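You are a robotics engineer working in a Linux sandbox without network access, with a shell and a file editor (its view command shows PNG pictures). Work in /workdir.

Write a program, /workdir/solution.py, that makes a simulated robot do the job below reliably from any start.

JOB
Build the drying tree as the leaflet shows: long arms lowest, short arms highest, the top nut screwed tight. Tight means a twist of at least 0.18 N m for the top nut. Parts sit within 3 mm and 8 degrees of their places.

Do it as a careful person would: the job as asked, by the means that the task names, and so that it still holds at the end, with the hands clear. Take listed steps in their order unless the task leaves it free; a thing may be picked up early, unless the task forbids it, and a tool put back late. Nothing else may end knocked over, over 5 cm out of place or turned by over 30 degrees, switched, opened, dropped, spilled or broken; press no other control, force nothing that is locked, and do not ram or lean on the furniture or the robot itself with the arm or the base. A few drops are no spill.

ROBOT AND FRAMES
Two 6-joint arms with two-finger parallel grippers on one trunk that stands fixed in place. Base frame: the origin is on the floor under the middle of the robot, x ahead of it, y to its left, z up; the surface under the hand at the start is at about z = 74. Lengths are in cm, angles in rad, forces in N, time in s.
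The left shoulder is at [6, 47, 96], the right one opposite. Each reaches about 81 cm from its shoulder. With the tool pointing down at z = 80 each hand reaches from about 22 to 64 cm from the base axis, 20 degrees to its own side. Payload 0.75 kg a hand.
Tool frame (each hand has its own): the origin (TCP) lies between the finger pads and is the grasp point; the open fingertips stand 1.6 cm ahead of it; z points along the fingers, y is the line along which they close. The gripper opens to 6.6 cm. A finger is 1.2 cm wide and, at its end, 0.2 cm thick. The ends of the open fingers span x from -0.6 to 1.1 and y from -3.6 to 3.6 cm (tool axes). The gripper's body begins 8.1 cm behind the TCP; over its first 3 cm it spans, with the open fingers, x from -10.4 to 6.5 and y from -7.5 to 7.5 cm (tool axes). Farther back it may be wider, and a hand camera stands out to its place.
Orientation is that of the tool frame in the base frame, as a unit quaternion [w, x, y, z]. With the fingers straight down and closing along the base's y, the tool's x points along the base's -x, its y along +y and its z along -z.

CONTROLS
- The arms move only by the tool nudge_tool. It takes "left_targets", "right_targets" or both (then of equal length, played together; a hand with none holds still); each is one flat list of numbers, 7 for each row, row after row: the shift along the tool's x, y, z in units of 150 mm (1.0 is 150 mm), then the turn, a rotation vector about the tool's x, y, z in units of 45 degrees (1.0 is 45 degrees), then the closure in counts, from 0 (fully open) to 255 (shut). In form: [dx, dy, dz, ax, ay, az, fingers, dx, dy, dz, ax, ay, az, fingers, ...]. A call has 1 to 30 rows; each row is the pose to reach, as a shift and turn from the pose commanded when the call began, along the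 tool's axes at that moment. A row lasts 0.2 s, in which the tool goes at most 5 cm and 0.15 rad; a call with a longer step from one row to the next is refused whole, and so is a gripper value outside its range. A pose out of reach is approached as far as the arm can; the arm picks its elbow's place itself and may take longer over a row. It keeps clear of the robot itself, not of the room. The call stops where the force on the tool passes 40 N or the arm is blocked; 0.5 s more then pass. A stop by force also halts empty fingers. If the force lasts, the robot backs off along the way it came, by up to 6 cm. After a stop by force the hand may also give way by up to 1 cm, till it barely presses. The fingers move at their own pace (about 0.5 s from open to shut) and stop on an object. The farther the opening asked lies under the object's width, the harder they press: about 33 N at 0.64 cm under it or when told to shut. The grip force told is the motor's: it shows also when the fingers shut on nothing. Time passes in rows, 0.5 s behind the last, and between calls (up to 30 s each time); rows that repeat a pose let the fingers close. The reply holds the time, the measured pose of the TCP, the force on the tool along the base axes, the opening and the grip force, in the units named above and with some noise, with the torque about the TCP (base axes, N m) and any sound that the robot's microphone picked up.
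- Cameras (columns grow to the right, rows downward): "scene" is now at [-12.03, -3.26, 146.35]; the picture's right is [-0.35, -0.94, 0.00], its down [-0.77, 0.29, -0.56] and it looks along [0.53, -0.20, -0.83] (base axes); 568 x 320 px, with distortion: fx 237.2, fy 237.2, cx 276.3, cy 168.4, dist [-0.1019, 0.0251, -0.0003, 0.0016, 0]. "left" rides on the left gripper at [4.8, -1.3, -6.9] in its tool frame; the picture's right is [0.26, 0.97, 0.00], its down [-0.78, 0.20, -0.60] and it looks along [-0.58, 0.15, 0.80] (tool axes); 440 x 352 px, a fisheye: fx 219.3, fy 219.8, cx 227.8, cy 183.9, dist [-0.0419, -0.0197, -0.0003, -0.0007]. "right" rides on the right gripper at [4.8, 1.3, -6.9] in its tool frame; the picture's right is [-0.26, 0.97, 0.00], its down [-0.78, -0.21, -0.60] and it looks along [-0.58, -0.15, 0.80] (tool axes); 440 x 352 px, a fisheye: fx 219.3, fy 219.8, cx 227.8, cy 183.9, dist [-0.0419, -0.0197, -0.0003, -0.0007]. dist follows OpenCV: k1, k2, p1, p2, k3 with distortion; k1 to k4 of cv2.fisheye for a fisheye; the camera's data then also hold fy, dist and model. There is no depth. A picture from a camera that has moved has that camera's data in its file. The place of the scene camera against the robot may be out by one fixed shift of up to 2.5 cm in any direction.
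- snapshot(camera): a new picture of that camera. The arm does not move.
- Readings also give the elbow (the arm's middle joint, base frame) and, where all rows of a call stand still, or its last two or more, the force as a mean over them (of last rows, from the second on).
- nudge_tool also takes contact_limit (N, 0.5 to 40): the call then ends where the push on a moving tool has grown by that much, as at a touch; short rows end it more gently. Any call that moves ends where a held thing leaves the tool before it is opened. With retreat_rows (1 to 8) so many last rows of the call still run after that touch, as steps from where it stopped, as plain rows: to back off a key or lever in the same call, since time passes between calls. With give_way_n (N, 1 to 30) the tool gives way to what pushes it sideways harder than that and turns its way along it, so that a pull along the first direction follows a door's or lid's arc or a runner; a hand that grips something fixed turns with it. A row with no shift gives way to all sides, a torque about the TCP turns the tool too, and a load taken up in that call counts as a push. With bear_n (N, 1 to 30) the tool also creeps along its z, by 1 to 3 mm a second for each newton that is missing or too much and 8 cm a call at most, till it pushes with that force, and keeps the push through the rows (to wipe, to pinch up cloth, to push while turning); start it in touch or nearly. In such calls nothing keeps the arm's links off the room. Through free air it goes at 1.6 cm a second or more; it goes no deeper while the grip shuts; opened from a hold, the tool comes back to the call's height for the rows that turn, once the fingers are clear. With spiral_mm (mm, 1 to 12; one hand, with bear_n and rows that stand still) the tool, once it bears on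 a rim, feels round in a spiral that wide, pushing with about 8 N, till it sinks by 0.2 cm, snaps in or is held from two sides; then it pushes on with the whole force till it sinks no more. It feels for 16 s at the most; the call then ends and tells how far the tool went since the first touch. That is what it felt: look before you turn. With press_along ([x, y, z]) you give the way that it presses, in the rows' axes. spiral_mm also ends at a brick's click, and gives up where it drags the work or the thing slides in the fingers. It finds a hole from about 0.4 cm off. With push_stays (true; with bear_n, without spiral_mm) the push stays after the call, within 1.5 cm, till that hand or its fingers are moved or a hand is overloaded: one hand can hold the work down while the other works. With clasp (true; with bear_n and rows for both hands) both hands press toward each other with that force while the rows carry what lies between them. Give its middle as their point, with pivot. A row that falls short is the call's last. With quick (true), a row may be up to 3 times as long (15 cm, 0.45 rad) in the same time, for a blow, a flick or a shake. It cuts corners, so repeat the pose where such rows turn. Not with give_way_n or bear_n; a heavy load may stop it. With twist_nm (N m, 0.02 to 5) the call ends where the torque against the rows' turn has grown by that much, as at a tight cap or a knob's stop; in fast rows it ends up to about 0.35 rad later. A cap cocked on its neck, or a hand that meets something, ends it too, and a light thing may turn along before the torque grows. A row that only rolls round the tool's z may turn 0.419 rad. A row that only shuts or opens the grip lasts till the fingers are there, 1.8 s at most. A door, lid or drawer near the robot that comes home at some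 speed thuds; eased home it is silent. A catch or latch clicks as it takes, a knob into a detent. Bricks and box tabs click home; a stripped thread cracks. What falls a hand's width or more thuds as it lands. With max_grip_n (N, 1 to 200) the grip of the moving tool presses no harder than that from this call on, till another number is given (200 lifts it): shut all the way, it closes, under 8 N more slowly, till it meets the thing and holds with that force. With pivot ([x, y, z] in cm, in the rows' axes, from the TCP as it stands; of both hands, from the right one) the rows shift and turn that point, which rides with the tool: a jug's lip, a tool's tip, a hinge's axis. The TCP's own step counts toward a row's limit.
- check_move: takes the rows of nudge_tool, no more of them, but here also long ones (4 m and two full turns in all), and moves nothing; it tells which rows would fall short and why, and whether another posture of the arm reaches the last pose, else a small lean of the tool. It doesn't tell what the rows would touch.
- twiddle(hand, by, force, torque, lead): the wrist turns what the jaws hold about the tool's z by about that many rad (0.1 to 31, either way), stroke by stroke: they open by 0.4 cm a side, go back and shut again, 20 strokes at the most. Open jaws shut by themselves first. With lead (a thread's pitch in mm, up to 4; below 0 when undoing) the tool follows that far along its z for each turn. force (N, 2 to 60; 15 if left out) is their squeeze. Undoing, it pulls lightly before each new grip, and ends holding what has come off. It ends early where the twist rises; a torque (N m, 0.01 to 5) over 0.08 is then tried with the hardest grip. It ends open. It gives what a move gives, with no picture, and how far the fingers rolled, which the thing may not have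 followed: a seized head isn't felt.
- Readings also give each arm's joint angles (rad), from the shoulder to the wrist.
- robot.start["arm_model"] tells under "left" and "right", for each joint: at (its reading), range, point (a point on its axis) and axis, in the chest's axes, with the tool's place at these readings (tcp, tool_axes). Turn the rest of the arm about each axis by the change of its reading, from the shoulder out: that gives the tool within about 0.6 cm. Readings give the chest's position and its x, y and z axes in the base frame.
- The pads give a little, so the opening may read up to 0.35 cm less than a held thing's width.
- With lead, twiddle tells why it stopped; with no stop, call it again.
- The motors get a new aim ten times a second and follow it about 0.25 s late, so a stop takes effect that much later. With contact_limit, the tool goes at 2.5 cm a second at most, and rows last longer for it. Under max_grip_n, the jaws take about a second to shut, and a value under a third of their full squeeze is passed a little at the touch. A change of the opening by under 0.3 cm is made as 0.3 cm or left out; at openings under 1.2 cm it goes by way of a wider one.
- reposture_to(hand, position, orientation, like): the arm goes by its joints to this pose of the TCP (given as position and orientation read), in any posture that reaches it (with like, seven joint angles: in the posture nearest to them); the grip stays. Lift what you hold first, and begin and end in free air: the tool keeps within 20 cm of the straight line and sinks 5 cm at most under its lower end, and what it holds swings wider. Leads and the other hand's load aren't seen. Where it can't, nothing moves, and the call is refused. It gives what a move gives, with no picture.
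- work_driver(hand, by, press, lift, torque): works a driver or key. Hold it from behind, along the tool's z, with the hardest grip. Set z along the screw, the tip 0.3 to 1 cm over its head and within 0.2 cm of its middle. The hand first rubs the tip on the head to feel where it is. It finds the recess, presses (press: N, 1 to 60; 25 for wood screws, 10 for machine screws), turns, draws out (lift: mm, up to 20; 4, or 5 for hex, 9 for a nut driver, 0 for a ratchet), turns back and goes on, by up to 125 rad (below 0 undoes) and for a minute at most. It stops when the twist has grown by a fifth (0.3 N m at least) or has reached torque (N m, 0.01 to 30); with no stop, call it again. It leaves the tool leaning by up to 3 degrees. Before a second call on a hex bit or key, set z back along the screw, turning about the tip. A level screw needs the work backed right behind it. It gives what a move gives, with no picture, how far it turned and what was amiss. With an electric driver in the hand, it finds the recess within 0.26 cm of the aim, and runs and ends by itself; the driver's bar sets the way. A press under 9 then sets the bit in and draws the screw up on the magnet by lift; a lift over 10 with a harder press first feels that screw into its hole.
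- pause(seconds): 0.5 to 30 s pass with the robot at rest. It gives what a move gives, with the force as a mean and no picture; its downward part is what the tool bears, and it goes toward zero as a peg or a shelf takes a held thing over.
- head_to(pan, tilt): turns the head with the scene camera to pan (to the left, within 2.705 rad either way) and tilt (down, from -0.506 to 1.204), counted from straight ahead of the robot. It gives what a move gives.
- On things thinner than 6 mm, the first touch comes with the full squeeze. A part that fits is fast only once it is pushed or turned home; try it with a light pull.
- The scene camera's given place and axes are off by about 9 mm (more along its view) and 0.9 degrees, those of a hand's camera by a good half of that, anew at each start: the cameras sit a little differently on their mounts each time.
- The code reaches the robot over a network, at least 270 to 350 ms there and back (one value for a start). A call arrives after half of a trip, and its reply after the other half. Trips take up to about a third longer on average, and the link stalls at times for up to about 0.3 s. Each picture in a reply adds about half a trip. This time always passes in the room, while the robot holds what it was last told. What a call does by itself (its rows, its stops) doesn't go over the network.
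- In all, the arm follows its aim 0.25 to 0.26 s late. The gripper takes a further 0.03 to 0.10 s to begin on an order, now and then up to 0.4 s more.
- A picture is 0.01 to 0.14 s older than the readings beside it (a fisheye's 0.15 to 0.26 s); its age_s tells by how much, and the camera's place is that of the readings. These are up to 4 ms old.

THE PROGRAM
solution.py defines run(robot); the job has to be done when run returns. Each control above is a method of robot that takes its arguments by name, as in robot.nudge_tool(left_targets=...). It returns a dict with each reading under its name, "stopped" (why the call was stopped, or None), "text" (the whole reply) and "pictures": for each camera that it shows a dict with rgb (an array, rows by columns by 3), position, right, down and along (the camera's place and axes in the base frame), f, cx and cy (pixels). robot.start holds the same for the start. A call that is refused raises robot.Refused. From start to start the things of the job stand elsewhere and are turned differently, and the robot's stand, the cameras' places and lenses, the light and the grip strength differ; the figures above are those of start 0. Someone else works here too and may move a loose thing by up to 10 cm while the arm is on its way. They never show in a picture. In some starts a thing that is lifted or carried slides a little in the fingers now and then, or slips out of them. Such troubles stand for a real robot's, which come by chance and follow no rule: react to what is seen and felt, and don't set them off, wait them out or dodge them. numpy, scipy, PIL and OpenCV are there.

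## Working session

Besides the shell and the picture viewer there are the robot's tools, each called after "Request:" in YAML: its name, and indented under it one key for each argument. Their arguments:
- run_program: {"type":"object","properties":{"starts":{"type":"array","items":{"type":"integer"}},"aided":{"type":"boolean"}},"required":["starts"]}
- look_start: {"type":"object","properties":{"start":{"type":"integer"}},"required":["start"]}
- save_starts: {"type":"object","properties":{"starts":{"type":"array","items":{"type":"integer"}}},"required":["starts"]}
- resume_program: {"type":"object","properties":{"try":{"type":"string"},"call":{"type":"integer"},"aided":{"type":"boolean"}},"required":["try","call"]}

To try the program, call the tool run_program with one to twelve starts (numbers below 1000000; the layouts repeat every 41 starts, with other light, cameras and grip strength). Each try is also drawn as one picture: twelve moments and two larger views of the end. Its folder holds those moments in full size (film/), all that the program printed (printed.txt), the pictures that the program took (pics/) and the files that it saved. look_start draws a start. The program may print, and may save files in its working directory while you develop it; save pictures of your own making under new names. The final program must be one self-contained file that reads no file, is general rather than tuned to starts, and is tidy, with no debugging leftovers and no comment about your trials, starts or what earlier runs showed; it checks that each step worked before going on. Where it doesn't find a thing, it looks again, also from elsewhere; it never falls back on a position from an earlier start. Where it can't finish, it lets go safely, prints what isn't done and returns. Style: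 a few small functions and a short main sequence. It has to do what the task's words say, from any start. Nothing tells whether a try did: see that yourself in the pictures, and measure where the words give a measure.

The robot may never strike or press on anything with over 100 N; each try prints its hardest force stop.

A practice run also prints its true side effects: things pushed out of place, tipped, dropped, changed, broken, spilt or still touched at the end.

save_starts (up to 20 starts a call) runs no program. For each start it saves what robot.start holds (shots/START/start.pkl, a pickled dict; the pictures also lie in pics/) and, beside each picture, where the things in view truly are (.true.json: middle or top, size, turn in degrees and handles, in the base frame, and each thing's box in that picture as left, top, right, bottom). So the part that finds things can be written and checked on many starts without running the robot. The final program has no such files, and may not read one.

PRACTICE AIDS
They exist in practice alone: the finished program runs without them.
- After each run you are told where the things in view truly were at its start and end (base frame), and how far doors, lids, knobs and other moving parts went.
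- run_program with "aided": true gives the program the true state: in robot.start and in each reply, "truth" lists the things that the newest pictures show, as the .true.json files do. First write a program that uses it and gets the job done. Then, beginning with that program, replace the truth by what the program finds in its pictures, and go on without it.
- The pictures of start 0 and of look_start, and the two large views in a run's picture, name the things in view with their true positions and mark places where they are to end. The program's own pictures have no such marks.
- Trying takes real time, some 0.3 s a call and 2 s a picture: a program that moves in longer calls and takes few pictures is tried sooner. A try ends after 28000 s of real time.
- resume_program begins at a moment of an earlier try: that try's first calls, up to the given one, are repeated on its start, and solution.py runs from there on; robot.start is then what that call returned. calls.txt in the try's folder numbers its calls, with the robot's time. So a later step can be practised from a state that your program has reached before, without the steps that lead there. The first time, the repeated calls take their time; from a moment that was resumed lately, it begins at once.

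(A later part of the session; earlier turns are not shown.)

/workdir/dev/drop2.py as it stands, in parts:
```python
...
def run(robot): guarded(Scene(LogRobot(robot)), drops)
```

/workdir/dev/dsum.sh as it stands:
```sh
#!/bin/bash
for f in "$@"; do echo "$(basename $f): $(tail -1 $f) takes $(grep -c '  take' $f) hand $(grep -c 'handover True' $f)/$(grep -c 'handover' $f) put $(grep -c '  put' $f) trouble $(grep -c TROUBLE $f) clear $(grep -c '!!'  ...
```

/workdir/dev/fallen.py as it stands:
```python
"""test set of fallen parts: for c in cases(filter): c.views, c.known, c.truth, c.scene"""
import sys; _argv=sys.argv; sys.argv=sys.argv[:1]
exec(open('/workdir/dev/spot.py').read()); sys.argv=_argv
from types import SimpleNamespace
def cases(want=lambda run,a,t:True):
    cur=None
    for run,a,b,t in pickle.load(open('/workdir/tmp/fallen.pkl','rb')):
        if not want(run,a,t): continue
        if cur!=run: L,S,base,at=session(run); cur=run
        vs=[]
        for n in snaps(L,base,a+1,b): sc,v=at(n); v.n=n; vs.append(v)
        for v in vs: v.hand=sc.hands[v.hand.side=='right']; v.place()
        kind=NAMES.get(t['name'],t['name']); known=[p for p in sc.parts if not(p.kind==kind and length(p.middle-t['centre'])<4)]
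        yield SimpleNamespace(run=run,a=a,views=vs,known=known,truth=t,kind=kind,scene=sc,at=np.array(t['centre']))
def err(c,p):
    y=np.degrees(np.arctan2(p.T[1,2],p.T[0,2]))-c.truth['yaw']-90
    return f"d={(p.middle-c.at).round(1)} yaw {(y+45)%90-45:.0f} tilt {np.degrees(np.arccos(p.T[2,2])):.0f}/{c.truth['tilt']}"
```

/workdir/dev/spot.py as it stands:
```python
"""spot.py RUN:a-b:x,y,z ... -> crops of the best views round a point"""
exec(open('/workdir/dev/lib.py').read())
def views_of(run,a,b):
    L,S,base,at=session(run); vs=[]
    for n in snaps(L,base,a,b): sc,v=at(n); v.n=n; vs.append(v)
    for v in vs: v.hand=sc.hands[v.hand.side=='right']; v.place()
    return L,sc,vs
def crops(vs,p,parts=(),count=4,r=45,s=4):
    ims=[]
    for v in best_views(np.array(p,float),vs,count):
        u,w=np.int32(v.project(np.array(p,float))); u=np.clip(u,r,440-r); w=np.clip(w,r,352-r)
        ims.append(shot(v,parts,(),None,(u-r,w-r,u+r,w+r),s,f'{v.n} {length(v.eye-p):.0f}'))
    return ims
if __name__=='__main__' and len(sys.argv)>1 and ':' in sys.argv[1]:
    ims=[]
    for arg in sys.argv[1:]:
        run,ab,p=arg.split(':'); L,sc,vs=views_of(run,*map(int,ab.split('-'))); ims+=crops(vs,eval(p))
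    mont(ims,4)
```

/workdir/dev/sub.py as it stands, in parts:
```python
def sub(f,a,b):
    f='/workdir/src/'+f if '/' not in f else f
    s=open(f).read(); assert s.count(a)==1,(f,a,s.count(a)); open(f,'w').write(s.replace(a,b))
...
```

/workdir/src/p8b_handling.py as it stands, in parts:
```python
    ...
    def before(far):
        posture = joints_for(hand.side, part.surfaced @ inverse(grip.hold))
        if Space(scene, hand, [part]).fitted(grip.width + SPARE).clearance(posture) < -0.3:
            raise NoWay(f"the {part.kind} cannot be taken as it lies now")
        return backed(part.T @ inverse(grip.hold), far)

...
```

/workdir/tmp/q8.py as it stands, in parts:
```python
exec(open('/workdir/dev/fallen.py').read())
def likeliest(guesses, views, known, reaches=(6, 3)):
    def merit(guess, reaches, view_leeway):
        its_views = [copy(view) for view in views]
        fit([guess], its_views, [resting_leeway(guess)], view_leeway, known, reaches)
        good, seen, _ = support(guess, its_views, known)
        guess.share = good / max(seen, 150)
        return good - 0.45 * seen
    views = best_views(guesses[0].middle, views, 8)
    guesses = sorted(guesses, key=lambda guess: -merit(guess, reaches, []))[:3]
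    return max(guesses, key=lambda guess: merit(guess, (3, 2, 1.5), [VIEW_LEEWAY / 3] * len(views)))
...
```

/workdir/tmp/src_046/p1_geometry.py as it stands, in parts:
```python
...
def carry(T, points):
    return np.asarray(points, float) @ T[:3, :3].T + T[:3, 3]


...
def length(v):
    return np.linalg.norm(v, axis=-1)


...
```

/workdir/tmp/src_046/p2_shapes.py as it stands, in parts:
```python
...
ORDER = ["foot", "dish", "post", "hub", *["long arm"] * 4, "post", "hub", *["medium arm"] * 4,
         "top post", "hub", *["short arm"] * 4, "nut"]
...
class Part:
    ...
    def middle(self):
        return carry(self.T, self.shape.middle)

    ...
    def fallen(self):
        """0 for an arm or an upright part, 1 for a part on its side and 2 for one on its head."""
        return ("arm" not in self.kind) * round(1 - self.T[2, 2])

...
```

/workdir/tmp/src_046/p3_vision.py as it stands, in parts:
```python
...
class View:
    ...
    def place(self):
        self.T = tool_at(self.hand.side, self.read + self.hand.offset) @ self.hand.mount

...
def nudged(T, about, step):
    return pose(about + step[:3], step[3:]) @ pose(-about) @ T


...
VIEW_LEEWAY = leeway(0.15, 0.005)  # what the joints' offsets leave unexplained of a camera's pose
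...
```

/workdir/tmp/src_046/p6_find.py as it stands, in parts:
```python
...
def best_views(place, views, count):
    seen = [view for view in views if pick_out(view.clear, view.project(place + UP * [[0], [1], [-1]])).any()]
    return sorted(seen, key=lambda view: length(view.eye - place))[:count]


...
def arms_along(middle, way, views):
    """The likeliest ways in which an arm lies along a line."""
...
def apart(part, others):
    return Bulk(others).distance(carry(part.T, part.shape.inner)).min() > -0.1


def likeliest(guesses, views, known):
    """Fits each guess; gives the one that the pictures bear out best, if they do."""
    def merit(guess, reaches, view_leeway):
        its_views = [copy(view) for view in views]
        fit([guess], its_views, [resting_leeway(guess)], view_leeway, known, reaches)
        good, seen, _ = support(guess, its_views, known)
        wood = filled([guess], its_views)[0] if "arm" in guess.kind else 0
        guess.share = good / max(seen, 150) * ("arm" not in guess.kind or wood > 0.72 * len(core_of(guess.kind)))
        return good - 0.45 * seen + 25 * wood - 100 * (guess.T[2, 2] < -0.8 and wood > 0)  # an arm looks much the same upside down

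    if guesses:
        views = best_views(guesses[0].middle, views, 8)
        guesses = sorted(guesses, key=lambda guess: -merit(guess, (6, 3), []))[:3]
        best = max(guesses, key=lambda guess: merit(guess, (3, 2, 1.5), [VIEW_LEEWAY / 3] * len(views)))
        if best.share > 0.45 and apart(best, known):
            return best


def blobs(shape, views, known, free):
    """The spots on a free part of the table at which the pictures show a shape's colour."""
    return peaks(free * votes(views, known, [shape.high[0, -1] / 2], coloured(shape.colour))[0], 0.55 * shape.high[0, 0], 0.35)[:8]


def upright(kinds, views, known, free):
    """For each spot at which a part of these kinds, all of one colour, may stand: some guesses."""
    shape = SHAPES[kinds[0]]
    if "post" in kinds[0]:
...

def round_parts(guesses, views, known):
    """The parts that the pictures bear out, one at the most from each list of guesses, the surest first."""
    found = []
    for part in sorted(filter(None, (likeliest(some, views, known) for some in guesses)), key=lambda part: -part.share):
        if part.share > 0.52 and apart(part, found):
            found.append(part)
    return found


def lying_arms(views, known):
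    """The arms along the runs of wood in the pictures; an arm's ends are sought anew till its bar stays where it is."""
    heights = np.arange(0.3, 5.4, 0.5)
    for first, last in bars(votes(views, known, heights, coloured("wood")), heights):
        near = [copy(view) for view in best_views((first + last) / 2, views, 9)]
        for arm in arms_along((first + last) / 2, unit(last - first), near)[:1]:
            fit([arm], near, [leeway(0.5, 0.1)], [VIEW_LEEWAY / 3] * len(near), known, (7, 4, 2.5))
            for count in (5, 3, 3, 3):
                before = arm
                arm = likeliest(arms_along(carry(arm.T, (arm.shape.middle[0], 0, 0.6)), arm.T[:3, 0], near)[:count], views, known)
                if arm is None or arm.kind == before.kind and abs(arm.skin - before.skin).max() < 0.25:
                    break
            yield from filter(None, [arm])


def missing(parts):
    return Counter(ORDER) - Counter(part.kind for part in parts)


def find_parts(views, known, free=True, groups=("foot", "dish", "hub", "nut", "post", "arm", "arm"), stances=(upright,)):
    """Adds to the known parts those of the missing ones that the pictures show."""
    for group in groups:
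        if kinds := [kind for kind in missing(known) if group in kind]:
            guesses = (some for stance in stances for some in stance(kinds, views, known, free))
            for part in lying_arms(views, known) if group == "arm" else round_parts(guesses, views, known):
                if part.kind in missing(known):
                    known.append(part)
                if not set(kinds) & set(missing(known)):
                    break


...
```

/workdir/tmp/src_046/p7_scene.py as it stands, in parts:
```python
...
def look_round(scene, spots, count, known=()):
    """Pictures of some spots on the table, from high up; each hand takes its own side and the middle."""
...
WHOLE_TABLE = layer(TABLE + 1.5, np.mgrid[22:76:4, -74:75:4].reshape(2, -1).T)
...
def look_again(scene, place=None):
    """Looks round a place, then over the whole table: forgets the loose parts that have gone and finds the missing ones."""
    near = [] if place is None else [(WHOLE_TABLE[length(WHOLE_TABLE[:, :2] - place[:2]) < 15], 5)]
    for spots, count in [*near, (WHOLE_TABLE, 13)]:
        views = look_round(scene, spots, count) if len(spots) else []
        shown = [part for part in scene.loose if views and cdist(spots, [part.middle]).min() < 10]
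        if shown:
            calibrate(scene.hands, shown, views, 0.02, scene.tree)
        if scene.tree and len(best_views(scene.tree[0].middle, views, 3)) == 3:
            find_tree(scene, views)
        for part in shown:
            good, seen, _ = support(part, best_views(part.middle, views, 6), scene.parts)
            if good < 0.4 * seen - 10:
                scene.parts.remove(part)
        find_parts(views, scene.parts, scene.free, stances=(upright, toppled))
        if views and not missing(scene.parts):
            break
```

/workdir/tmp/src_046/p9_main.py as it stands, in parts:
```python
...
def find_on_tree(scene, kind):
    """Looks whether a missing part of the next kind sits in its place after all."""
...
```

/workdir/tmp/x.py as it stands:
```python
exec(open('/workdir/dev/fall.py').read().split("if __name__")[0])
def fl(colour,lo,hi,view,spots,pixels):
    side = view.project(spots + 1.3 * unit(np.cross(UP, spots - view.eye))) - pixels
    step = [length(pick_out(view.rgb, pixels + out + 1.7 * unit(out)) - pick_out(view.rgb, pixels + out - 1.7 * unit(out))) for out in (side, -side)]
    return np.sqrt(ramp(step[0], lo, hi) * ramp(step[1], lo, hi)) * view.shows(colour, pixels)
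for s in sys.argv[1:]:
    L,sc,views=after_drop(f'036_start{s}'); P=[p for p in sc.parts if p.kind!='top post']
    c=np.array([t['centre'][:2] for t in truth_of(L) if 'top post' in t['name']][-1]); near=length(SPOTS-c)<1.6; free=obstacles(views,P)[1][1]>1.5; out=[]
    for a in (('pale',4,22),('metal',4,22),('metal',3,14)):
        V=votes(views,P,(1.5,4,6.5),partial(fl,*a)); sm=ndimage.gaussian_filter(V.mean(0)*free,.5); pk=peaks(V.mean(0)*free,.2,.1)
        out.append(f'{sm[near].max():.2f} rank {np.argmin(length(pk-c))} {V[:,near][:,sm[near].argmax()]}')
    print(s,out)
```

```bash
cd /workdir && cat src/p8c_planning.py src/p9_main.py
```

```text
# ------------------------------------------------------------------ planning the tree and the room for it

HANDOVER, HOPELESS = 2.0, 9.0  # the strain of passing a part on, and of having to put it down again
SLACK = 0.35  # how much of the planned margins a part's true seat in the jaws may use up


def seating(tree, kind):
    """The part of a tree that the next one of a kind goes onto, and the places on it that are still free."""
    base = [part for part in tree if part.kind in (["hub"] if "arm" in kind else ["foot", "post", "top post"])][-1]
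    return base, [place for place in places_on(base, kind)
                  if all(length(gap(part.T, base.T @ place)[:3]) > 1 for part in tree if part.kind == kind)]


def completed(tree):
    """The tree as it will be."""
    tree = list(tree)
    for kind in ORDER[len(tree):]:
        base, places = seating(tree, kind)
        tree.append(Part(kind, base.T @ places[0]))
    return tree


def handy(hand, part, foot):
    """Whether a hand is near enough to the foot to fit a part; an arm it can always pass on."""
    return "arm" in part.kind or length((foot.T[:3, 3] - hand.shoulder)[:2]) < {"nut": 49, "dish": 69}.get(part.kind, 62)


def lifting_room(scene, part):
    """For some ways to lift a part straight up if no other lay about: the hand, and the balls that it passes through."""
    if getattr(part, "lifted_from", None) is not part.T:
        ways, part.lifted_from, part.rooms = pickings(scene.imagined(without=scene.loose), part), part.T, []
        for hand in scene.hands:
            own = [grip for _, its_hand, grip in ways if its_hand is hand]
            for grip in own[:6] + own[6::len(own) // 18 + 1]:
                T = part.T @ inverse(grip.hold)
                tools = [backed(T, 4.5), *(raised(T, height) for height in (0, 4, 8, 12))]
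                balls = [hand.balls(joints_for(hand.side, tool), min(grip.width + SPARE, OPEN)) for tool in tools]
                part.rooms.append((hand, np.vstack([np.r_[some[:-14:2], some[-14:-3]] for some in balls])))
    return part.rooms


def shut_in(scene, parts, tree):
    """Those of some parts that a tree would keep from being lifted straight up by a hand that can use them."""
    bulk = Bulk(tree)

    def free(part):
        rising = np.vstack([part.skin[::2] + height * UP for height in np.arange(0, 16, 1.5)])
        return bulk.distance(rising).min() > 0.7 and any(
            handy(hand, part, tree[0]) and (bulk.distance(room[:, :3]) - room[:, 3]).min() > 1.1 for hand, room in part.rooms)

    return [part for part in parts if lifting_room(scene, part) and not free(part)]


def next_places(scene, kind):
    """The base for the next part of a kind, and those places on it that shut in the fewest of its fellows."""
    built = scene.planned[:ORDER.index(kind, len(scene.tree))]
    base, places = seating(built, kind)
    if "arm" in kind and base in scene.tree:
        fellows = [part for part in scene.loose if part.kind == kind]
        harm = [len(shut_in(scene, fellows, built + [Part(kind, base.T @ place)])) for place in places]
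        places = [place for place, count in zip(places, harm) if count == min(harm)]
    return base, places


def fitting(scene, hand, kind, seat, grip, hold, slack=0.0):
    """The strain of fitting a part that is held so on a seat (a base and places), and the easiest of those places."""
    base, places = seat
    goals = [base.T @ place for place in places]
    total, k = placing(Space(scene, hand, [hand.fellow.held], NOTHING), grip, hold, goals, mouths_of(base, kind)[0], slack)
    return (total if grip.fits else np.inf), places[k]


def fitting_grips(scene, kind, slack=0.0):
    """For each hand the grips with which it can fit the next part of a kind, easiest first, with their strain."""
    seat, found = next_places(scene, kind), {}
    for hand in scene.hands:
        strains = [(grip, fitting(scene, hand, kind, seat, grip, grip.hold, slack)[0]) for grip in grips(kind) if grip.fits]
        found[hand] = dict(sorted((pair for pair in strains if pair[1] < np.inf), key=lambda pair: pair[1]))
    return found if slack or any(found.values()) else fitting_grips(scene, kind, SLACK)


def rating(scene, kind):
    """A function that tells how much work is left once a hand has a part of this kind in some grip."""
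    usable = fitting_grips(scene, kind)

    @cache
    def ranking(hand, passes):
        return sorted((grip for grip in grips(kind) if work(hand, grip, passes) < HOPELESS), key=lambda grip: work(hand, grip, passes))

    @cache
    def work(hand, grip, passes=2 * ("arm" in kind)):
        if grip in usable[hand] or not passes:
            leaning = max(0.72 + grip.hold[2, 2], 0) + 0.6 * (not grip.stands)  # it is easiest to stand up from above
            return usable[hand].get(grip, HOPELESS + 8 * leaning)
        return next((HANDOVER + work(hand.fellow, taken, passes - 1) for taken in ranking(hand.fellow, passes - 1)
                     if room_between(hand, grip.hold, grip.width, taken) > 1.3), HOPELESS)

    return work


# ------------------------------------------------------------------ moving loose parts

def covered(scene, part):
    rising = np.vstack([part.skin + height * UP for height in np.arange(0.7, 4, 0.7)])
    return Bulk([other for other in scene.parts if other is not part]).distance(rising).min() < -0.2


def liftings(scene, parts, work=lambda hand, grip: 0):
    """The ways to lift one of some parts, best first; a way that has been tried counts as worse."""
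    ways = [(total + work(hand, grip) + scene.tries[part, hand, grip] + 0.5 * scene.tries[part, hand], hand, part, grip)
            for part in parts if not covered(scene, part) for total, hand, grip in pickings(scene, part)]
    return sorted(ways, key=lambda way: way[0])


def lift(scene, ways, parts):
    """Picks a part up in the best of some ways; if there is none, picks up what is in the way of the parts."""
    if not ways:
        others = [part for part in scene.loose if part.kind != "foot" and part not in parts]
        near = sorted(others, key=lambda part: Bulk(parts).distance(part.skin).min())[:5]
        groups = [[part] for part in near] + [near[:count] for count in range(2, 6)]
        ways = next(filter(None, (liftings(scene.imagined(without=group), parts) and liftings(scene, group) for group in groups)), [])
    if not ways:
        raise NoWay(f"no hand can get at the {parts[0].kind}")
    _, hand, part, grip = ways[0]
    take_from_table(scene, hand, part, grip)
    hand.glide(raised(hand.tool, 3.5), speed=0.8)


def free_spots(scene, hand, margin, drop):
    """Places for the held part that the hand reaches, clear of all things and of the planned tree: (strain, part there).

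    The fingertips may meet the table first, so that the part has a small drop.
    """
    kind, chance, space = hand.held.kind, scene.chance, Space(scene, hand, other=NOTHING)
    empty, planned, ways = space.fitted(hand.width + SPARE), Bulk(scene.planned), rests(kind)
    for _ in range(8000):
        yaw, roll = chance.uniform(-np.pi, np.pi, 2) * [1, "arm" not in kind]
        part = Part(kind, pose(chance.uniform((26, -58, 0), (64, 58, 0)), yaw * UP) @ ways[chance.integers(len(ways))] @ spin(2, roll))
        T, skin = part.T @ inverse(hand.hold), part.skin
        if T[2, 2] < 0 and hand.room(joints_for(hand.side, T)) > 0.08 and skin[:, 0].min() > 25 and abs(skin[:, 1]).max() < 59:
            room = min(space.bulk.distance(skin).min(), planned.distance(skin).min(), space.gaps(layer(0, skin), table=False).min())
            if room > margin and (total := strain(empty, (raised(T, drop), backed(T, 3.5), raised(T, 3)), (0.05, 0.7, 0.7))) < np.inf:
                yield total + 0.25 * max(7 - room, 0) + 0.01 * length(part.middle - hand.held.middle) + 5 * part.fallen, part


def hindrance(scene, part):
    """How much a part would be in the way of lifting the loose ones; one that it shuts in altogether counts as 1."""
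    bulk, near = Bulk([part]), [other for other in scene.loose if other.kind != "foot" and length(other.middle - part.middle) < 28]
    return sum(np.mean([(bulk.distance(room[:, :3]) - room[:, 3]).min() < 1.1 for _, room in other.rooms]) ** 2
               for other in near if lifting_room(scene, other))


def best_spot(scene, hand):
    """Where the held part is out of the way and easy to fetch when its turn comes, or else easy for the other hand to move on."""
    kind, work = hand.held.kind, rating(scene, hand.held.kind)
    stage = scene.planned[:len(ORDER) - 1 - ORDER[::-1].index(kind)]
    now, then = scene.imagined(without=[hand.held]), scene.imagined(stage[len(scene.tree):], [hand.held])

    def fetching(part):
        later = not shut_in(then, [part], stage)
        return 5 * (not later) + min([way[0] for way in liftings(then if later else now, [part], work)], default=20)

    for margin, drop in ((2, 0.2), (0.7, 0.3), (0.7, 1)):
        if spots := sorted(itertools.islice(free_spots(scene, hand, margin, drop), 200), key=lambda spot: spot[0]):
            across = sorted(spots, key=lambda spot: spot[0] + 0.2 * length(spot[1].middle - hand.fellow.shoulder))
            spots = sorted(spots[:60], key=lambda spot: spot[0] + 4 * hindrance(scene, spot[1]))
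            outside = itertools.islice((spot for spot in spots if not shut_in(then, [spot[1]], stage)), 10)
            return min([*outside, *across[:8]], key=lambda spot: spot[0] + 4 * hindrance(scene, spot[1]) + fetching(spot[1]))[1].T
    raise NoWay(f"there is no room to put the {kind} down")


def set_down(scene, hand):
    """Puts the held part on the table."""
    part = hand.held
    park(scene, hand.fellow)
    check_hold(scene, hand, [scene.look(hand)])
    goal = raised(best_spot(scene, hand), 0.05)
    travel(scene, hand, joints_for(hand.side, raised(goal, 3) @ inverse(hand.hold)))
    check_hold(scene, hand, [scene.look(hand)])
    hand.glide(raised(goal, 0.6), hand.hold)
    hand.settle(goal, hand.hold)
    let_go(hand, SPARE)
    part.T = raised(goal, -0.05)


def clear_away(scene, in_the_way):
    """Sets parts aside for as long as a function names some that are in the way; none is moved more than thrice."""
    while parts := [part for part in in_the_way() if scene.tries[part] < 3]:
        ways = sorted(liftings(scene, parts), key=lambda way: not handy(way[1], way[2], scene.planned[0]))
        scene.tries.update([ways[0][2]] if ways else parts)
        with suppress(NoWay):
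            lift(scene, ways, parts)
        if scene.holder:
            set_down(scene, scene.holder)


def fetch(scene, kind):
    """Gets a part of this kind into a hand that can fit it; those that the tree would shut in come first."""
    for _ in range(10):
        hand = scene.holder
        if hand is None:
            parts, work = [part for part in scene.loose if part.kind == kind], rating(scene, kind)
            if not parts:
                raise Trouble(f"no {kind} has been found")
            lift(scene, liftings(scene, shut_in(scene, parts, scene.planned), work) or liftings(scene, parts, work), parts)
        elif hand.held.kind != kind:
            set_down(scene, hand)
        elif fitting(scene, hand, kind, next_places(scene, kind), hand.grip, hand.hold, SLACK)[0] < np.inf:
            return hand
        elif not ("arm" in kind and hand_over(scene, hand, partial(rating(scene, kind), hand.fellow))):
            set_down(scene, hand)
    raise Trouble(f"the {kind} cannot be taken so that it can be fitted")


# ------------------------------------------------------------------ the foot's site

REACH = 46.5  # how far from its shoulder a hand can turn the nut on the finished tree


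def off_site(foot, site):
    """The shift and the turn that take the foot to a site; an eighth of a turn more or less serves as well."""
    x, y, *_, turn = gap(foot.T, site)
    return np.array([x, y, 0, 0, 0, (turn + np.pi / 8) % (np.pi / 4) - np.pi / 8])


def way_to(foot, site):
    """The foot at some points of the straight way to a site."""
    way = off_site(foot, site)
    return [Part("foot", nudged(foot.T, foot.T[:3, 3], way * share)) for share in np.linspace(1, 0, int(length(way[:2]) / 3) + 1, False)]


def on_the_way(scene, way):
    """The loose parts that the foot, or the hand on it, would meet on a way."""
    bulk = Bulk(way)
    return [part for part in scene.loose
            if part.kind != "foot" and bulk.distance(part.skin).min() < (2 if "post" in part.kind else 0.8)]


def choose_site(scene, foot):
    """Where the foot is to stand: within a hand's reach for the nut, no arm pointing at its shoulder, little to clear away."""
    sites, space = [], Space(scene.imagined(without=scene.parts), scene.hands[0], other=NOTHING)
    for hand, far, bearing in itertools.product(scene.hands, (REACH, REACH - 1.5, REACH - 3), np.arange(0.3, 1.1, 0.025)):
        bearing *= MIRROR[hand.side][1, 1]
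        place = hand.shoulder[:2] + far * spin(2, bearing)[:2, 0]
        for yaw in bearing + np.array([1, 3]) * np.pi / 8:
            turn = (yaw - screw(foot.T)[5] + np.pi / 4) % (np.pi / 2) - np.pi / 4
            site = pose((*place, TABLE), (screw(foot.T)[5] + turn) * UP)
            way = way_to(foot, site)
            if place[0] > 30.5 and space.gaps(np.array([(*part.T[:2, 3], TABLE + 1, 8) for part in way]), table=False).min() > 0.5:
                sites.append((0.04 * length(place - foot.T[:2, 3]) + 0.7 * abs(turn)
                              + 0.12 * length(place - hand.fellow.shoulder[:2]) + 2 * (hand.side == "left"), site))
    best = (np.inf, None)
    for cost, site in sorted(sites, key=lambda pair: pair[0]):
        if cost < best[0]:
            tree, others = completed([Part("foot", site)]), [part for part in scene.loose if part.kind not in ("foot", "dish")]
            early = [part for part in others if part.kind == "long arm"]
            moved = {*on_the_way(scene, way_to(foot, site)), *shut_in(scene, early, tree[:4]),
                     *shut_in(scene, [part for part in others if part not in early], tree)}
            best = min(best, (cost + sum(3 if "arm" in part.kind and part.T[2, 2] > 0.9 else 1 for part in moved), site),
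                       key=lambda pair: pair[0])
    if best[1] is None:
        raise NoWay("the foot cannot be slid to within reach")
    return best[1]


def drag(scene, foot, goal):
    """Slides the foot, which is too heavy to carry, by its collar; the jaws close along the way that it goes."""
    way, ways = gap(foot.T, goal), []
    for total, hand, grip in pickings(scene, foot):
        start, end = foot.T @ inverse(grip.hold), goal @ inverse(grip.hold)
        total += strain(Space(scene, hand, [foot], NOTHING).fitted(grip.width + SPARE), (end, backed(end, 3.5)), (0.05, 0.7))
        if total < np.inf and abs(joints_for(hand.side, start) - joints_for(hand.side, end)).max() < 1.5:
            ways.append((total + 3 * abs(start[:3, 0] @ unit(way[:3])) + 0.3 * scene.tries[foot, hand, grip], hand, grip))
    if not ways:
        raise NoWay("no hand can slide the foot")
    _, hand, grip = min(ways, key=lambda way: way[0])
    take_from_table(scene, hand, foot, grip)
    start, pull = foot.T, 4 * UP + 3 * unit(way[:3])
    way = gap(start, goal) * [1, 1, 1, 1, 1, 1.6]  # the pads slip on the collar as they turn it
    for share in [*np.linspace(0, 1, int(max(length(way[:3]) / 1.3, abs(way[5]) / 0.1)) + 2)[1:], 1, 1, 1]:
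        to = nudged(start, start[:3, 3], way * share)
        aim = joints_for(hand.side, to @ inverse(hand.hold))
        aim += FRICTION * np.sign(aim - hand.q) + hand.effort(pull, hand.hold)
        hand.play(np.linspace(hand.q + hand.lead, aim, 6)[1:], pressing=True)
        miss = gap(foot.T, to)[:3] * [1, 1, 0]
        pull = (pull + miss).clip(-16, 16)
        if share == 1 and length(miss) < 0.4:
            break
    let_go(hand, SPARE)
    foot.T = pose((*foot.T[:2, 3], TABLE), screw(foot.T)[5] * UP)
    examine(scene, hand, foot, leeway((0.6, 0.6, 0.2), (0.005, 0.005, 0.3)))


# ------------------------------------------------------------------ the job

def place_foot(scene):
    foot = next((part for part in scene.parts if part.kind == "foot"), None)
    if foot is None:
        raise Trouble("no foot has been found")
    site = choose_site(scene, foot)
    way = way_to(foot, site)
    scene.planned = completed([Part("foot", site)]) + way
    clear_away(scene, lambda: on_the_way(scene, way))
    for _ in range(10):
        miss = off_site(foot, site)
        drag(scene, foot, nudged(foot.T, foot.T[:3, 3], miss / np.ceil(length(miss) / 8)))
        miss = off_site(foot, site)
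        if length(miss[:2]) < 0.9 and abs(miss[5]) < 0.19:
            return scene.tree.append(foot)
    raise Trouble("the foot does not come to its site")


def add_part(scene, kind):
    """Makes room for the next part, fetches it and fits it."""
    scene.planned = completed(scene.tree)
    stage = scene.planned[:ORDER.index(kind) + 4 if "arm" in kind else len(scene.tree) + 1]
    clear_away(scene, lambda: shut_in(scene, [part for part in scene.loose if part.kind != kind], stage))
    for _ in range(2):
        hand = fetch(scene, kind)
        part, (base, places) = hand.held, next_places(scene, kind)
        place = fitting(scene, hand, kind, (base, places), hand.grip, hand.hold, SLACK)[1]
        if put_on(scene, hand, base, place):
            part.T = base.T @ place
            return scene.tree.append(part)
    raise Lost(part, f"does not go onto the {base.kind}")


def find_on_tree(scene, kind):
    """Looks whether a missing part of the next kind sits in its place after all."""
    base, places = seating(scene.tree, kind)
    hand, spots = scene.nearest_hand(base), np.array([carry(base.T @ place, 0.5 * UP) for place in places])
    for view in look_over(scene, hand, spots, 1, facing(scene, hand, spots, (14, 20), (0.4, 1.2))):
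        views = stem_views(scene, hand, spots[0] - 0.5 * UP, view)
        measure_stem(scene, hand, base, places[0], views)
        for place in places[:4]:
            part = Part(kind, base.T @ place)
            height, share = height_left(scene, part, base, place, views)
            if share > 0.5:
                scene.parts.append(part)
                return scene.tree.extend([part] if height < 0.3 else [])


def recover(scene, trouble):
    """Empties the hands and looks at how things stand now; a part that fell, was lost twice or was left on the tree is sought anew."""
    if isinstance(trouble, Lost):
        scene.tries[trouble.part, Lost] += 1 + isinstance(trouble, Dropped)
    while scene.holder:
        set_down(scene, scene.holder)
    for part in scene.loose:
        if scene.tries[part, Lost] > 1 or Bulk(scene.tree).distance(part.T[None, :3, 3]) < 1.5:
            scene.parts.remove(part)
    look_again(scene, trouble.part.middle if isinstance(trouble, Lost) else None)
    if 0 < len(scene.tree) < len(ORDER) and ORDER[len(scene.tree)] in missing(scene.parts):
        find_on_tree(scene, ORDER[len(scene.tree)])
    if len(scene.tree) == 1:  # the bare foot may have left its site
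        scene.tree.clear()


def build(scene):
    """The leaflet's next step, tried again after each trouble."""
    trouble = None
    for _ in range(10):
        try:
            if trouble:
                recover(scene, trouble)
            if not scene.tree:
                place_foot(scene)
            return add_part(scene, ORDER[len(scene.tree)]) if len(scene.tree) < len(ORDER) else screw_down(scene)
        except Trouble as new:
            trouble = new
    raise trouble


def withdraw(scene):
    """Puts down what the hands hold and takes them clear."""
    for hand in scene.hands:
        with suppress(Trouble):
            if hand.held:
                set_down(scene, hand)
        with suppress(Trouble):
            hand.held = None
            hand.jaws(OPEN)
            park(scene, hand)


def run(robot):
    scene = Scene(robot)
    try:
        survey(scene)
        while not scene.tight:
            build(scene)
    except Trouble as trouble:
        print(f"Not finished: {trouble}. Still to do: {', '.join([*ORDER[len(scene.tree):], 'tightening the nut'])}.")
    withdraw(scene)
```

```bash
cd /workdir && cp -r src tmp/src_047 && cat > tmp/e1.py <<'EOF'
import sys; sys.path.insert(0,'/workdir/dev')
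from sub import sub
f='/workdir/src/p6_find.py'
sub(f,'''def likeliest(guesses, views, known):
    """Fits each guess; gives the one that the pictures bear out best, if they do."""
''','''def likeliest(guesses, views, known, reaches=(6, 3)):
    """Fits each guess; gives the one that the pictures bear out best."""
''')
sub(f,'''    if guesses:
        views = best_views(guesses[0].middle, views, 8)
        guesses = sorted(guesses, key=lambda guess: -merit(guess, (6, 3), []))[:3]
        best = max(guesses, key=lambda guess: merit(guess, (3, 2, 1.5), [VIEW_LEEWAY / 3] * len(views)))
        if best.share > 0.45 and apart(best, known):
            return best
''','''    views = best_views(guesses[0].middle, views, 8)
    guesses = sorted(guesses, key=lambda guess: -merit(guess, reaches, []))[:3]
    return max(guesses, key=lambda guess: merit(guess, (3, 2, 1.5), [VIEW_LEEWAY / 3] * len(views)))


def shaken(part, views, known):
    """Fits a part that is only half borne out anew, from random jolts: it may lean on something, or its shine may mislead."""
    chance = np.random.default_rng(0)
    for least in (0.2, 0.3, 0.35):
        if least < part.share < 0.62:
            jolts = chance.normal(0, (0.7, 0.7, 0.3, 0.15, 0.15, 0.15), (40, 6))
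            jolts[0] = jolts[::2, 2:5] = 0
            part = likeliest([Part(part.kind, nudged(part.T, part.middle, jolt)) for jolt in jolts], views, known, (4, 2))
    return part
''')
sub(f,'''def round_parts(guesses, views, known):
    """The parts that the pictures bear out, one at the most from each list of guesses, the surest first."""
    found = []
    for part in sorted(filter(None, (likeliest(some, views, known) for some in guesses)), key=lambda part: -part.share):
        if part.share > 0.52 and apart(part, found):
            found.append(part)
    return found
''','''def round_parts(guesses, views, known, shakes=0):
    """The parts that the pictures bear out, one at the most from each list of guesses, the surest first."""
    def ranked(parts):
        return sorted((part for part in parts if part.middle[0] > 21.5 and apart(part, known)), key=lambda part: -part.share)

    parts, found = ranked(likeliest(some, views, known) for some in guesses if some), []
    for part in ranked([shaken(part, views, known) for part in parts[:shakes]] + parts[shakes:]):
        if part.share > 0.52 and apart(part, found):
            found.append(part)
    return found
''')
sub(f,'''                before = arm
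                arm = likeliest(arms_along(carry(arm.T, (arm.shape.middle[0], 0, 0.6)), arm.T[:3, 0], near)[:count], views, known)
                if arm is None or arm.kind == before.kind and abs(arm.skin - before.skin).max() < 0.25:
                    break
            yield from filter(None, [arm])
''','''                before, guesses = arm, arms_along(carry(arm.T, (arm.shape.middle[0], 0, 0.6)), arm.T[:3, 0], near)[:count]
                sure = guesses and (arm := likeliest(guesses, views, known)).share > 0.45 and apart(arm, known)
                if not sure or arm.kind == before.kind and abs(arm.skin - before.skin).max() < 0.25:
                    break
            if sure:
                yield arm
''')
sub(f,'''stances=(upright,)):
''','''stances=(upright,), shakes=0):
''')
sub(f,'''round_parts(guesses, views, known):
                if part.kind''','''round_parts(guesses, views, known, shakes):
                if part.kind''')
f='/workdir/src/p7_scene.py'
sub(f,'''    """Looks round a place, then over the whole table: forgets the loose parts that have gone and finds the missing ones."""
    near = [] if place is None else [(WHOLE_TABLE[length(WHOLE_TABLE[:, :2] - place[:2]) < 15], 5)]
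    for spots, count in [*near, (WHOLE_TABLE, 13)]:
        views = look_round(scene, spots, count) if len(spots) else []
''','''    """Looks round a place, then all over the table; forgets the parts that have gone, finds the missing ones, gives the pictures."""
    near, pictures = [] if place is None else [(WHOLE_TABLE[length(WHOLE_TABLE[:, :2] - place[:2]) < 15], 5)], []
    for spots, count in [*near, (WHOLE_TABLE, 13)]:
        views = look_round(scene, spots, count) if len(spots) else []
        pictures += views
''')
sub(f,'''        if views and not missing(scene.parts):
            break''','''        if views and not missing(scene.parts):
            break
    return pictures''')
f='/workdir/src/p9_main.py'
sub(f,'''    look_again(scene, trouble.part.middle if''','''    views = look_again(scene, trouble.part.middle if''')
sub(f,'''        find_on_tree(scene, ORDER[len(scene.tree)])
''','''        find_on_tree(scene, ORDER[len(scene.tree)])
    find_parts(views, scene.parts, scene.free, stances=(upright, toppled), shakes=6)
''')
f='/workdir/src/p8c_planning.py'
sub(f,'''                yield total + 0.25 * max(7 - room, 0) + 0.01 * length(part.middle - hand.held.middle) + 5 * part.fallen, part
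''','''                total += 0.25 * max(7 - room, 0) + 0.01 * length(part.middle - hand.held.middle) + 5 * part.fallen
                yield total + 0.06 * max(38 - part.middle[0], 0) * ("post" in kind), part  # should it topple, it must not reach the plate
''')
EOF
python3 tmp/e1.py && grep -n "likeliest\|round_parts" src/*.py dev/*.py | cut -c1-150; cat dev/drun.sh; cat dev/trace.py
```

```text
src/p6_find.py:103:    """The likeliest ways in which an arm lies along a line."""
src/p6_find.py:117:def likeliest(guesses, views, known, reaches=(6, 3)):
src/p6_find.py:139:            part = likeliest([Part(part.kind, nudged(part.T, part.middle, jolt)) for jolt in jolts], views, known, (4, 2))
src/p6_find.py:177:def round_parts(guesses, views, known, shakes=0):
src/p6_find.py:182:    parts, found = ranked(likeliest(some, views, known) for some in guesses if some), []
src/p6_find.py:198:                sure = guesses and (arm := likeliest(guesses, views, known)).share > 0.45 and apart(arm, known)
src/p6_find.py:214:            for part in lying_arms(views, known) if group == "arm" else round_parts(guesses, views, known, shakes):
src/p7_scene.py:283:               for found in round_parts(upright([tree[:2][-1].kind], views, scene.loose, scene.free), views, scene.loose)[:1]
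dev/fall2.py:3:_rp=round_parts
dev/fall2.py:4:def round_parts(g,v,k):
dev/resurvey.py:21:        _l=likeliest
dev/resurvey.py:22:        def likeliest(g,v,k):
#!/bin/bash
# dry runs of the named det files, two at a time
cd /workdir; export OMP_NUM_THREADS=1 OPENBLAS_NUM_THREADS=1; mkdir -p tmp/dry
printf '%s\n' "$@" | xargs -P2 -I{} sh -c 'timeout ${TO:-500} python3 dev/dry.py {} > tmp/dry/{} 2>&1'
for r in "$@"; do dev/dsum.sh tmp/dry/$r; done | sed -E 's/ from \[.*//' | cut -c1-150


# ---- dev only: step trace
OUT = sys.stdout
def _tilt(T): return round(float(np.degrees(np.arccos(np.clip(-T[2, 2], -1, 1)))))
def _name(p): return f'{p.kind}@{p.middle[0]:.0f},{p.middle[1]:.0f},{p.middle[2]:.0f}' + ('' if p.T[2, 2] > .95 else f'(up {p.T[2, 2]:.1f})')
def _say(scene, text):
    r = scene.robot; print(f'[{r.n}|{getattr(r, "clock", 0):.0f}s|{time.process_time():.0f}c] {text}', flush=True, file=OUT)
def traced(name, before=None, after=None):
    fn = globals()[name]
    def wrapper(*a, **k):
        if before: before(*a, **k)
        out = fn(*a, **k)
        if after: after(out, *a, **k)
        return out
    globals()[name] = wrapper
traced('take', lambda s, h, p, g, l: _say(s, f'  take {_name(p)} {h.side} tilt {_tilt(p.T @ inverse(g.hold))} w{g.width} {"fit" if g.fits else "-"} at {carry(inverse(g.hold), PAD).round(1)}'))
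traced('set_down', lambda s, h: setattr(s, 'putting', h.held), lambda o, s, h: _say(s, f'  put {_name(s.putting)}'))
traced('hand_over', None, lambda o, s, h, w: _say(s, f'  handover {o}'))
traced('choose_site', None, lambda o, s, f: _say(s, f'  site {screw(o)[[0, 1, 5]]} from {screw(f.T)[[0, 1, 5]]}'))
traced('drag', None, lambda o, s, f, g: _say(s, f'  dragged to {screw(f.T)[[0, 1, 5]]} goal {screw(g)[[0, 1, 5]]}'))
traced('recover', lambda s, t: _say(s, f'TROUBLE {type(t).__name__}: {t}  <{" ".join(f.name for f in traceback.extract_tb(t.__traceback__) if f.name != "wrapper")}>'))
traced('line_up', None, lambda o, s, h, b, pl, m: _say(s, f'  lined up {h.side} tilt {_tilt(h.tool)} room {h.room(h.q):.2f}'))
traced('add_part', lambda s, k: (mark(s), _say(s, f'{len(s.tree) + 1} {k}')))
traced('screw_down', lambda s: (mark(s), _say(s, '22 screw')))
traced('place_foot', lambda s: (mark(s), _say(s, '1 foot')))
```

```bash
cd /workdir && cat > tmp/q9.py <<'EOF'
exec(open('/workdir/dev/fallen.py').read())
seen=Counter(); k=int(sys.argv[1])
def want(run,a,t):
    key=run,t['name'],round(t['centre'][0]); seen[key]+=1
    return run[:3]=='047' and (run in('047_start14','047_start7'))==k and seen[key]<=(4 if t['name'][0]=='t' else 1+(t['name']=='hub'))
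for c in cases(want):
    out=[]
    for shakes in (0,6):
        t=time.process_time(); kinds=[c.kind]
        P=round_parts((gs for st in (upright,toppled) for gs in st(kinds,c.views,c.known,c.scene.free)),c.views,c.known,shakes)
        out.append(' '.join(f"{'TRUE' if length(p.middle-c.at)<3 else 'false'+str(p.middle.round())}:{p.share:.2f}" for p in P)+f' ({time.process_time()-t:.0f}s)')
        if P: break
    print(c.run[4:],c.a,len(c.views),c.kind,' | '.join(out),flush=True)
EOF
export OMP_NUM_THREADS=1 OPENBLAS_NUM_THREADS=1; (timeout 560 python3 tmp/q9.py 0 > tmp/q9_0.txt 2>&1 &) ; timeout 560 python3 tmp/q9.py 1 > tmp/q9_1.txt 2>&1; cat tmp/q9_0.txt tmp/q9_1.txt | cut -c1-200; cat dev/resurvey.py
```

```text
start13 345 10 top post TRUE:0.72 (19s)
start16 251 10 top post  (19s) | TRUE:0.71 (43s)
start16 282 26 top post TRUE:0.78 (25s)
start16 530 10 post TRUE:0.82 (19s)
start16 596 26 post TRUE:0.78 (27s)
start26 1065 10 post TRUE:0.91 false[ 24. -34.  75.]:0.64 (16s)
start3 393 10 post TRUE:0.79 (21s)
start3 393 10 top post TRUE:0.71 false[ 56. -29.  75.]:0.67 (22s)
start3 490 31 top post  (28s) | TRUE:0.58 (49s)
start3 568 26 top post  (28s) |  (60s)
start3 627 26 top post  (27s) | TRUE:0.53 (48s)
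start14 281 8 top post  (19s) | TRUE:0.66 false[ 32. -32.  76.]:0.57 (41s)
start14 310 26 top post  (26s) |  (66s)
start14 372 26 top post  (25s) | TRUE:0.66 (63s)
start14 436 26 top post  (27s) | TRUE:0.63 (59s)
start14 823 10 post  (22s) | TRUE:0.84 (59s)
start14 999 10 hub  (6s) | TRUE:0.83 (19s)
start14 1026 26 hub  (7s) | TRUE:0.72 (21s)
start7 473 10 post TRUE:0.85 (18s)
start7 557 10 hub TRUE:0.75 (6s)
"""replays survey() on the logged pictures of runs"""
exec(open('/workdir/dev/lib.py').read())
import re,os
def resurvey(run,verbose=False):
    global look_round
    L,S,base,at=session(run); f=f'/workdir/runs/{run}/trace.txt'
    end=int(re.search(r'\[(\d+)\|.*surveyed',open(f).read()).group(1)) if os.path.exists(f) else len(L)
    ns=snaps(L,base,1,end); sides=[L[n-1][1]['camera'] for n in ns]
    cuts=[0]+[k for k in range(1,len(ns)) if sides[k]=='left' and sides[k-1]=='right']+[len(ns)]
    rounds=[ns[a:b] for a,b in zip(cuts,cuts[1:])]; sc=Scene(Stub(run)); used=[]
    def look_round(scene,*a):
        out=[]; used.append(dict(missing(scene.parts)))
        for n in (rounds.pop(0) if rounds else []):
            s=Scene(Stub(run)); set_state(s,S[n]); k=L[n-1][1]['camera']=='right'
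            out.append(View(L[n-1][2]['pictures'][sc.hands[k].side],sc.hands[k],s.hands[1-k].balls()))
        return out
    survey(sc); old=at(end)[0]
    return sc,old,used
if __name__=='__main__':
    if os.environ.get('V'):
        _l=likeliest
        def likeliest(g,v,k):
            a=screw(g[0].T)[:2] if g else 0; r=_l(g,v,k)
            if g and 'arm' not in g[0].kind: print('   ',g[0].kind,a,screw(g[0].T)[:2],[round(x.share,2) for x in g if hasattr(x,'share')][:4],r is not None,[np.degrees(h.offset).round(1) for h in {x.hand:0 for x in v}] if g[0].kind=='dish' else '')
            return r
    for run in sys.argv[1:]:
        t=time.time(); sc,old,used=resurvey(run)
        far=max(min(length(p.middle-q.middle) for q in sc.parts+[Part(p.kind,np.eye(4))] if q.kind==p.kind) for p in old.parts)
        print(run,'rounds',len(used),'first missing',[k for k in ('foot','dish','hub') if k in used[1]],'missing',dict(missing(sc.parts)),f'moved {far:.2f} {time.time()-t:.0f}s',flush=True)
        pickle.dump(([(p.kind,p.T) for p in sc.parts],[(h.offset,h.mount,h.white,h.vivid) for h in sc.hands],None,sc.things),open(f'/workdir/tmp/det_{run}.pkl','wb'))
```

```bash
cd /workdir && export OMP_NUM_THREADS=1 OPENBLAS_NUM_THREADS=1; ls runs | grep -E "^04[56]" | tr '\n' ' '; df -h /workdir | tail -1; (timeout 570 python3 dev/resurvey.py 046_start64 046_start273 046_start264 046_start248 > tmp/r0.txt 2>&1 &) ; timeout 570 python3 dev/resurvey.py 046_start250 046_start255 046_start222 046_start210 046_start224 > tmp/r1.txt 2>&1; cat tmp/r0.txt tmp/r1.txt | cut -c1-200
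```

```text
045_start206 045_start227 045_start233 045_start234 045_start245 045_start248 045_start250 045_start264 045_start273 045_start275 046_start210 046_start222 046_start224 046_start248 046_start250 046_start255 046_start264 046_start273 046_start64 /dev/vda        252G  7.1G   75G   9% /
046_start64 rounds 2 first missing [] missing {} moved 0.00 89s
046_start273 rounds 2 first missing [] missing {} moved 0.00 45s
046_start264 rounds 2 first missing [] missing {} moved 0.00 54s
046_start248 rounds 2 first missing [] missing {} moved 0.00 46s
046_start250 rounds 2 first missing [] missing {} moved 0.00 69s
046_start255 rounds 2 first missing [] missing {} moved 0.00 48s
046_start222 rounds 2 first missing [] missing {} moved 0.00 48s
046_start210 rounds 2 first missing [] missing {} moved 0.00 58s
046_start224 rounds 2 first missing [] missing {} moved 0.00 54s
```

```bash
cd /workdir && TO=280 dev/drun.sh 046_start64 046_start222 046_start210 046_start224 | tail -20; dev/build.sh; awk 'length>135' solution.py | wc -l; awk '{print length}' solution.py | sort -n | tail -3; cat dev/job.py dev/build.sh
```

```text
046_start64: [1083|2558s|81c] DONE takes 29 hand 8/8 put 0 trouble 0 clear 0 left 3 site [31.12 -7.87  0.61]
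046_start222: [1287|2961s|139c] DONE takes 36 hand 8/8 put 5 trouble 0 clear 0 left 11 site [31.12  7.87  0.18]
046_start210: [1121|2620s|108c] DONE takes 31 hand 9/9 put 1 trouble 0 clear 0 left 4 site [31.12 -7.87  0.61]
046_start224: [1160|2706s|105c] DONE takes 32 hand 8/8 put 1 trouble 0 clear 0 left 3 site [31.25 -9.75 -0.2 ]
2208 solution.py
8
139
142
145


# ---- dev only: the whole job with a trace file
OUT = open('trace.txt', 'w')
COUNT = Counter()
def _d(A, B):
    g = screw(inverse(A) @ B); return f'{g[:3].round(2)} {np.degrees(g[3:]).round(1)}'
def _keep(**k): KEPT.update(k)
KEPT = {}
traced('refit', None, lambda o, *a, **k: _keep(share=o.share, views=len(a[1])))
def _sh(): return f'share {KEPT["share"]:.2f}/{KEPT["views"]}'
traced('find_near', lambda s, p, v, l: _keep(T=p.T), lambda o, s, p, v, l: _say(s, f'      near {p.kind} {_d(KEPT["T"], p.T)} {_sh()}'))
def _after_hold(o, s, h, v):
    g = gap(KEPT['hold'], h.hold); big = length(carry(inverse(KEPT['hold']), PAD) - carry(inverse(h.hold), PAD)) > .35 or length(g[3:]) > .08
    _say(s, f'      hold {"SLID " * bool(big)}{_sh()} pad {(carry(inverse(h.hold), PAD) - carry(inverse(KEPT["hold"]), PAD)).round(2)} turn {np.degrees(g[3:]).round(1)} w {h.width}')
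traced('check_hold', lambda s, h, v: _keep(hold=h.hold), _after_hold)
traced('take', None, lambda o, s, h, p, g, l: _say(s, f'    taken pad off {(carry(inverse(h.hold), PAD) - carry(inverse(g.hold), PAD)).round(2)} turn {np.degrees(gap(g.hold, h.hold)[3:]).round(1)} w {h.width}'))
traced('line_up', lambda s, h, b, pl, m: _keep(base=b.T, stem=''), lambda o, s, h, b, pl, m: _say(s, f'    base moved {_d(KEPT["base"], b.T)} tilt {np.degrees(b.T[:2, 2]).round(1)} {KEPT["stem"]}'))
traced('measure_stem', None, lambda o, *a: _keep(stem=_sh()))
def _at(h): return ','.join(f'{100 * v:.0f}' for v in screw(inverse(KEPT['mouth']) @ h.held.T)[:3])
traced('peck', None, lambda o, h, aim: (COUNT.update(['pecks']), KEPT['dips'].append(_at(h))))
traced('sinks', None, lambda o, h, m, l: KEPT['dips'].append('>' + _at(h)))
traced('thread', lambda h, m: _keep(pecks=COUNT['pecks'], mouth=m, dips=[]), lambda o, h, m: _say(h.robot.scene, f'    thread {o} pecks {COUNT["pecks"] - KEPT["pecks"]} {" ".join(KEPT["dips"])}'))
traced('slide', None, lambda o, h, g, *a: a or _say(h.robot.scene, f'    slid {_d(g, h.tool @ h.hold)} F {h.force}'))
traced('height_left', None, lambda o, s, p, b, pl, v: _say(s, f'    height left {o[0]:.2f} share {o[1]:.2f} views {len(v)}'))
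traced('tighten', None, lambda o, h: _say(h.robot.scene, f'    tighten {o} twist {h.twist:.2f} w {h.width}'))
traced('stroke', lambda h: _keep(r=h.rolled, P=h.tool @ pose(PAD)), lambda o, h: _say(h.robot.scene, f'    stroke {o} {KEPT["r"]:.2f}>{h.rolled:.2f} w {h.width} moved {gap(KEPT["P"], h.tool @ pose(PAD))[:3]} room {h.room(h.q):.2f} {(h.reply["stopped"] or "")[30:80]}'))
traced('find_on_tree', None, lambda o, s, k: _say(s, f'  on tree? {len(s.tree)}'))
traced('recover', lambda s, t: (COUNT.update(['troubles']), mark(s)))
traced('look_again', None, lambda o, s, *a: _say(s, f'  looked again, missing {dict(missing(s.parts))}'))
traced('build', None, lambda o, s: s.robot.save())
traced('find_tree', lambda s, v: _keep(T=s.tree[0].T), lambda o, s, v: _say(s, f'  tree moved {_d(KEPT["T"], s.tree[0].T)} {_sh()}'))
LAST, PATIENCE = 22, 6
class Enough(Exception): pass
_recover = recover
def recover(s, t):
    if COUNT['troubles'] >= PATIENCE: _say(s, f'GIVING UP at {t}'); raise Enough(f'too many troubles, the last: {t}')
    _recover(s, t)
def job(scene):
    try:
        if not scene.parts: survey(scene); _say(scene, f'surveyed, missing {dict(missing(scene.parts))}')
        while len(scene.tree) < LAST and not scene.tight: build(scene)
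    except Enough as t: return print(t)
    except Trouble as t: _say(scene, f'FAILED {t}'); print('FAILED', t)
    finally: print(len(scene.tree), 'parts, tight', scene.tight, dict(COUNT))
    withdraw(scene)
def run(robot): guarded(Scene(LogRobot(robot)), job)
#!/bin/bash
# dev/build.sh            -> final solution ; dev/build.sh dev/x.py -> src + dev logger + scripts (their run() wins)
cd /workdir
if [ -z "$1" ]; then cat src/p*.py > solution.py; else cat src/p*.py dev/logbot.py "$@" > solution.py; fi
python3 -m py_compile solution.py && wc -l solution.py
```

```bash
cd /workdir && dev/build.sh dev/trace.py dev/job.py
```

```text
2326 solution.py
```

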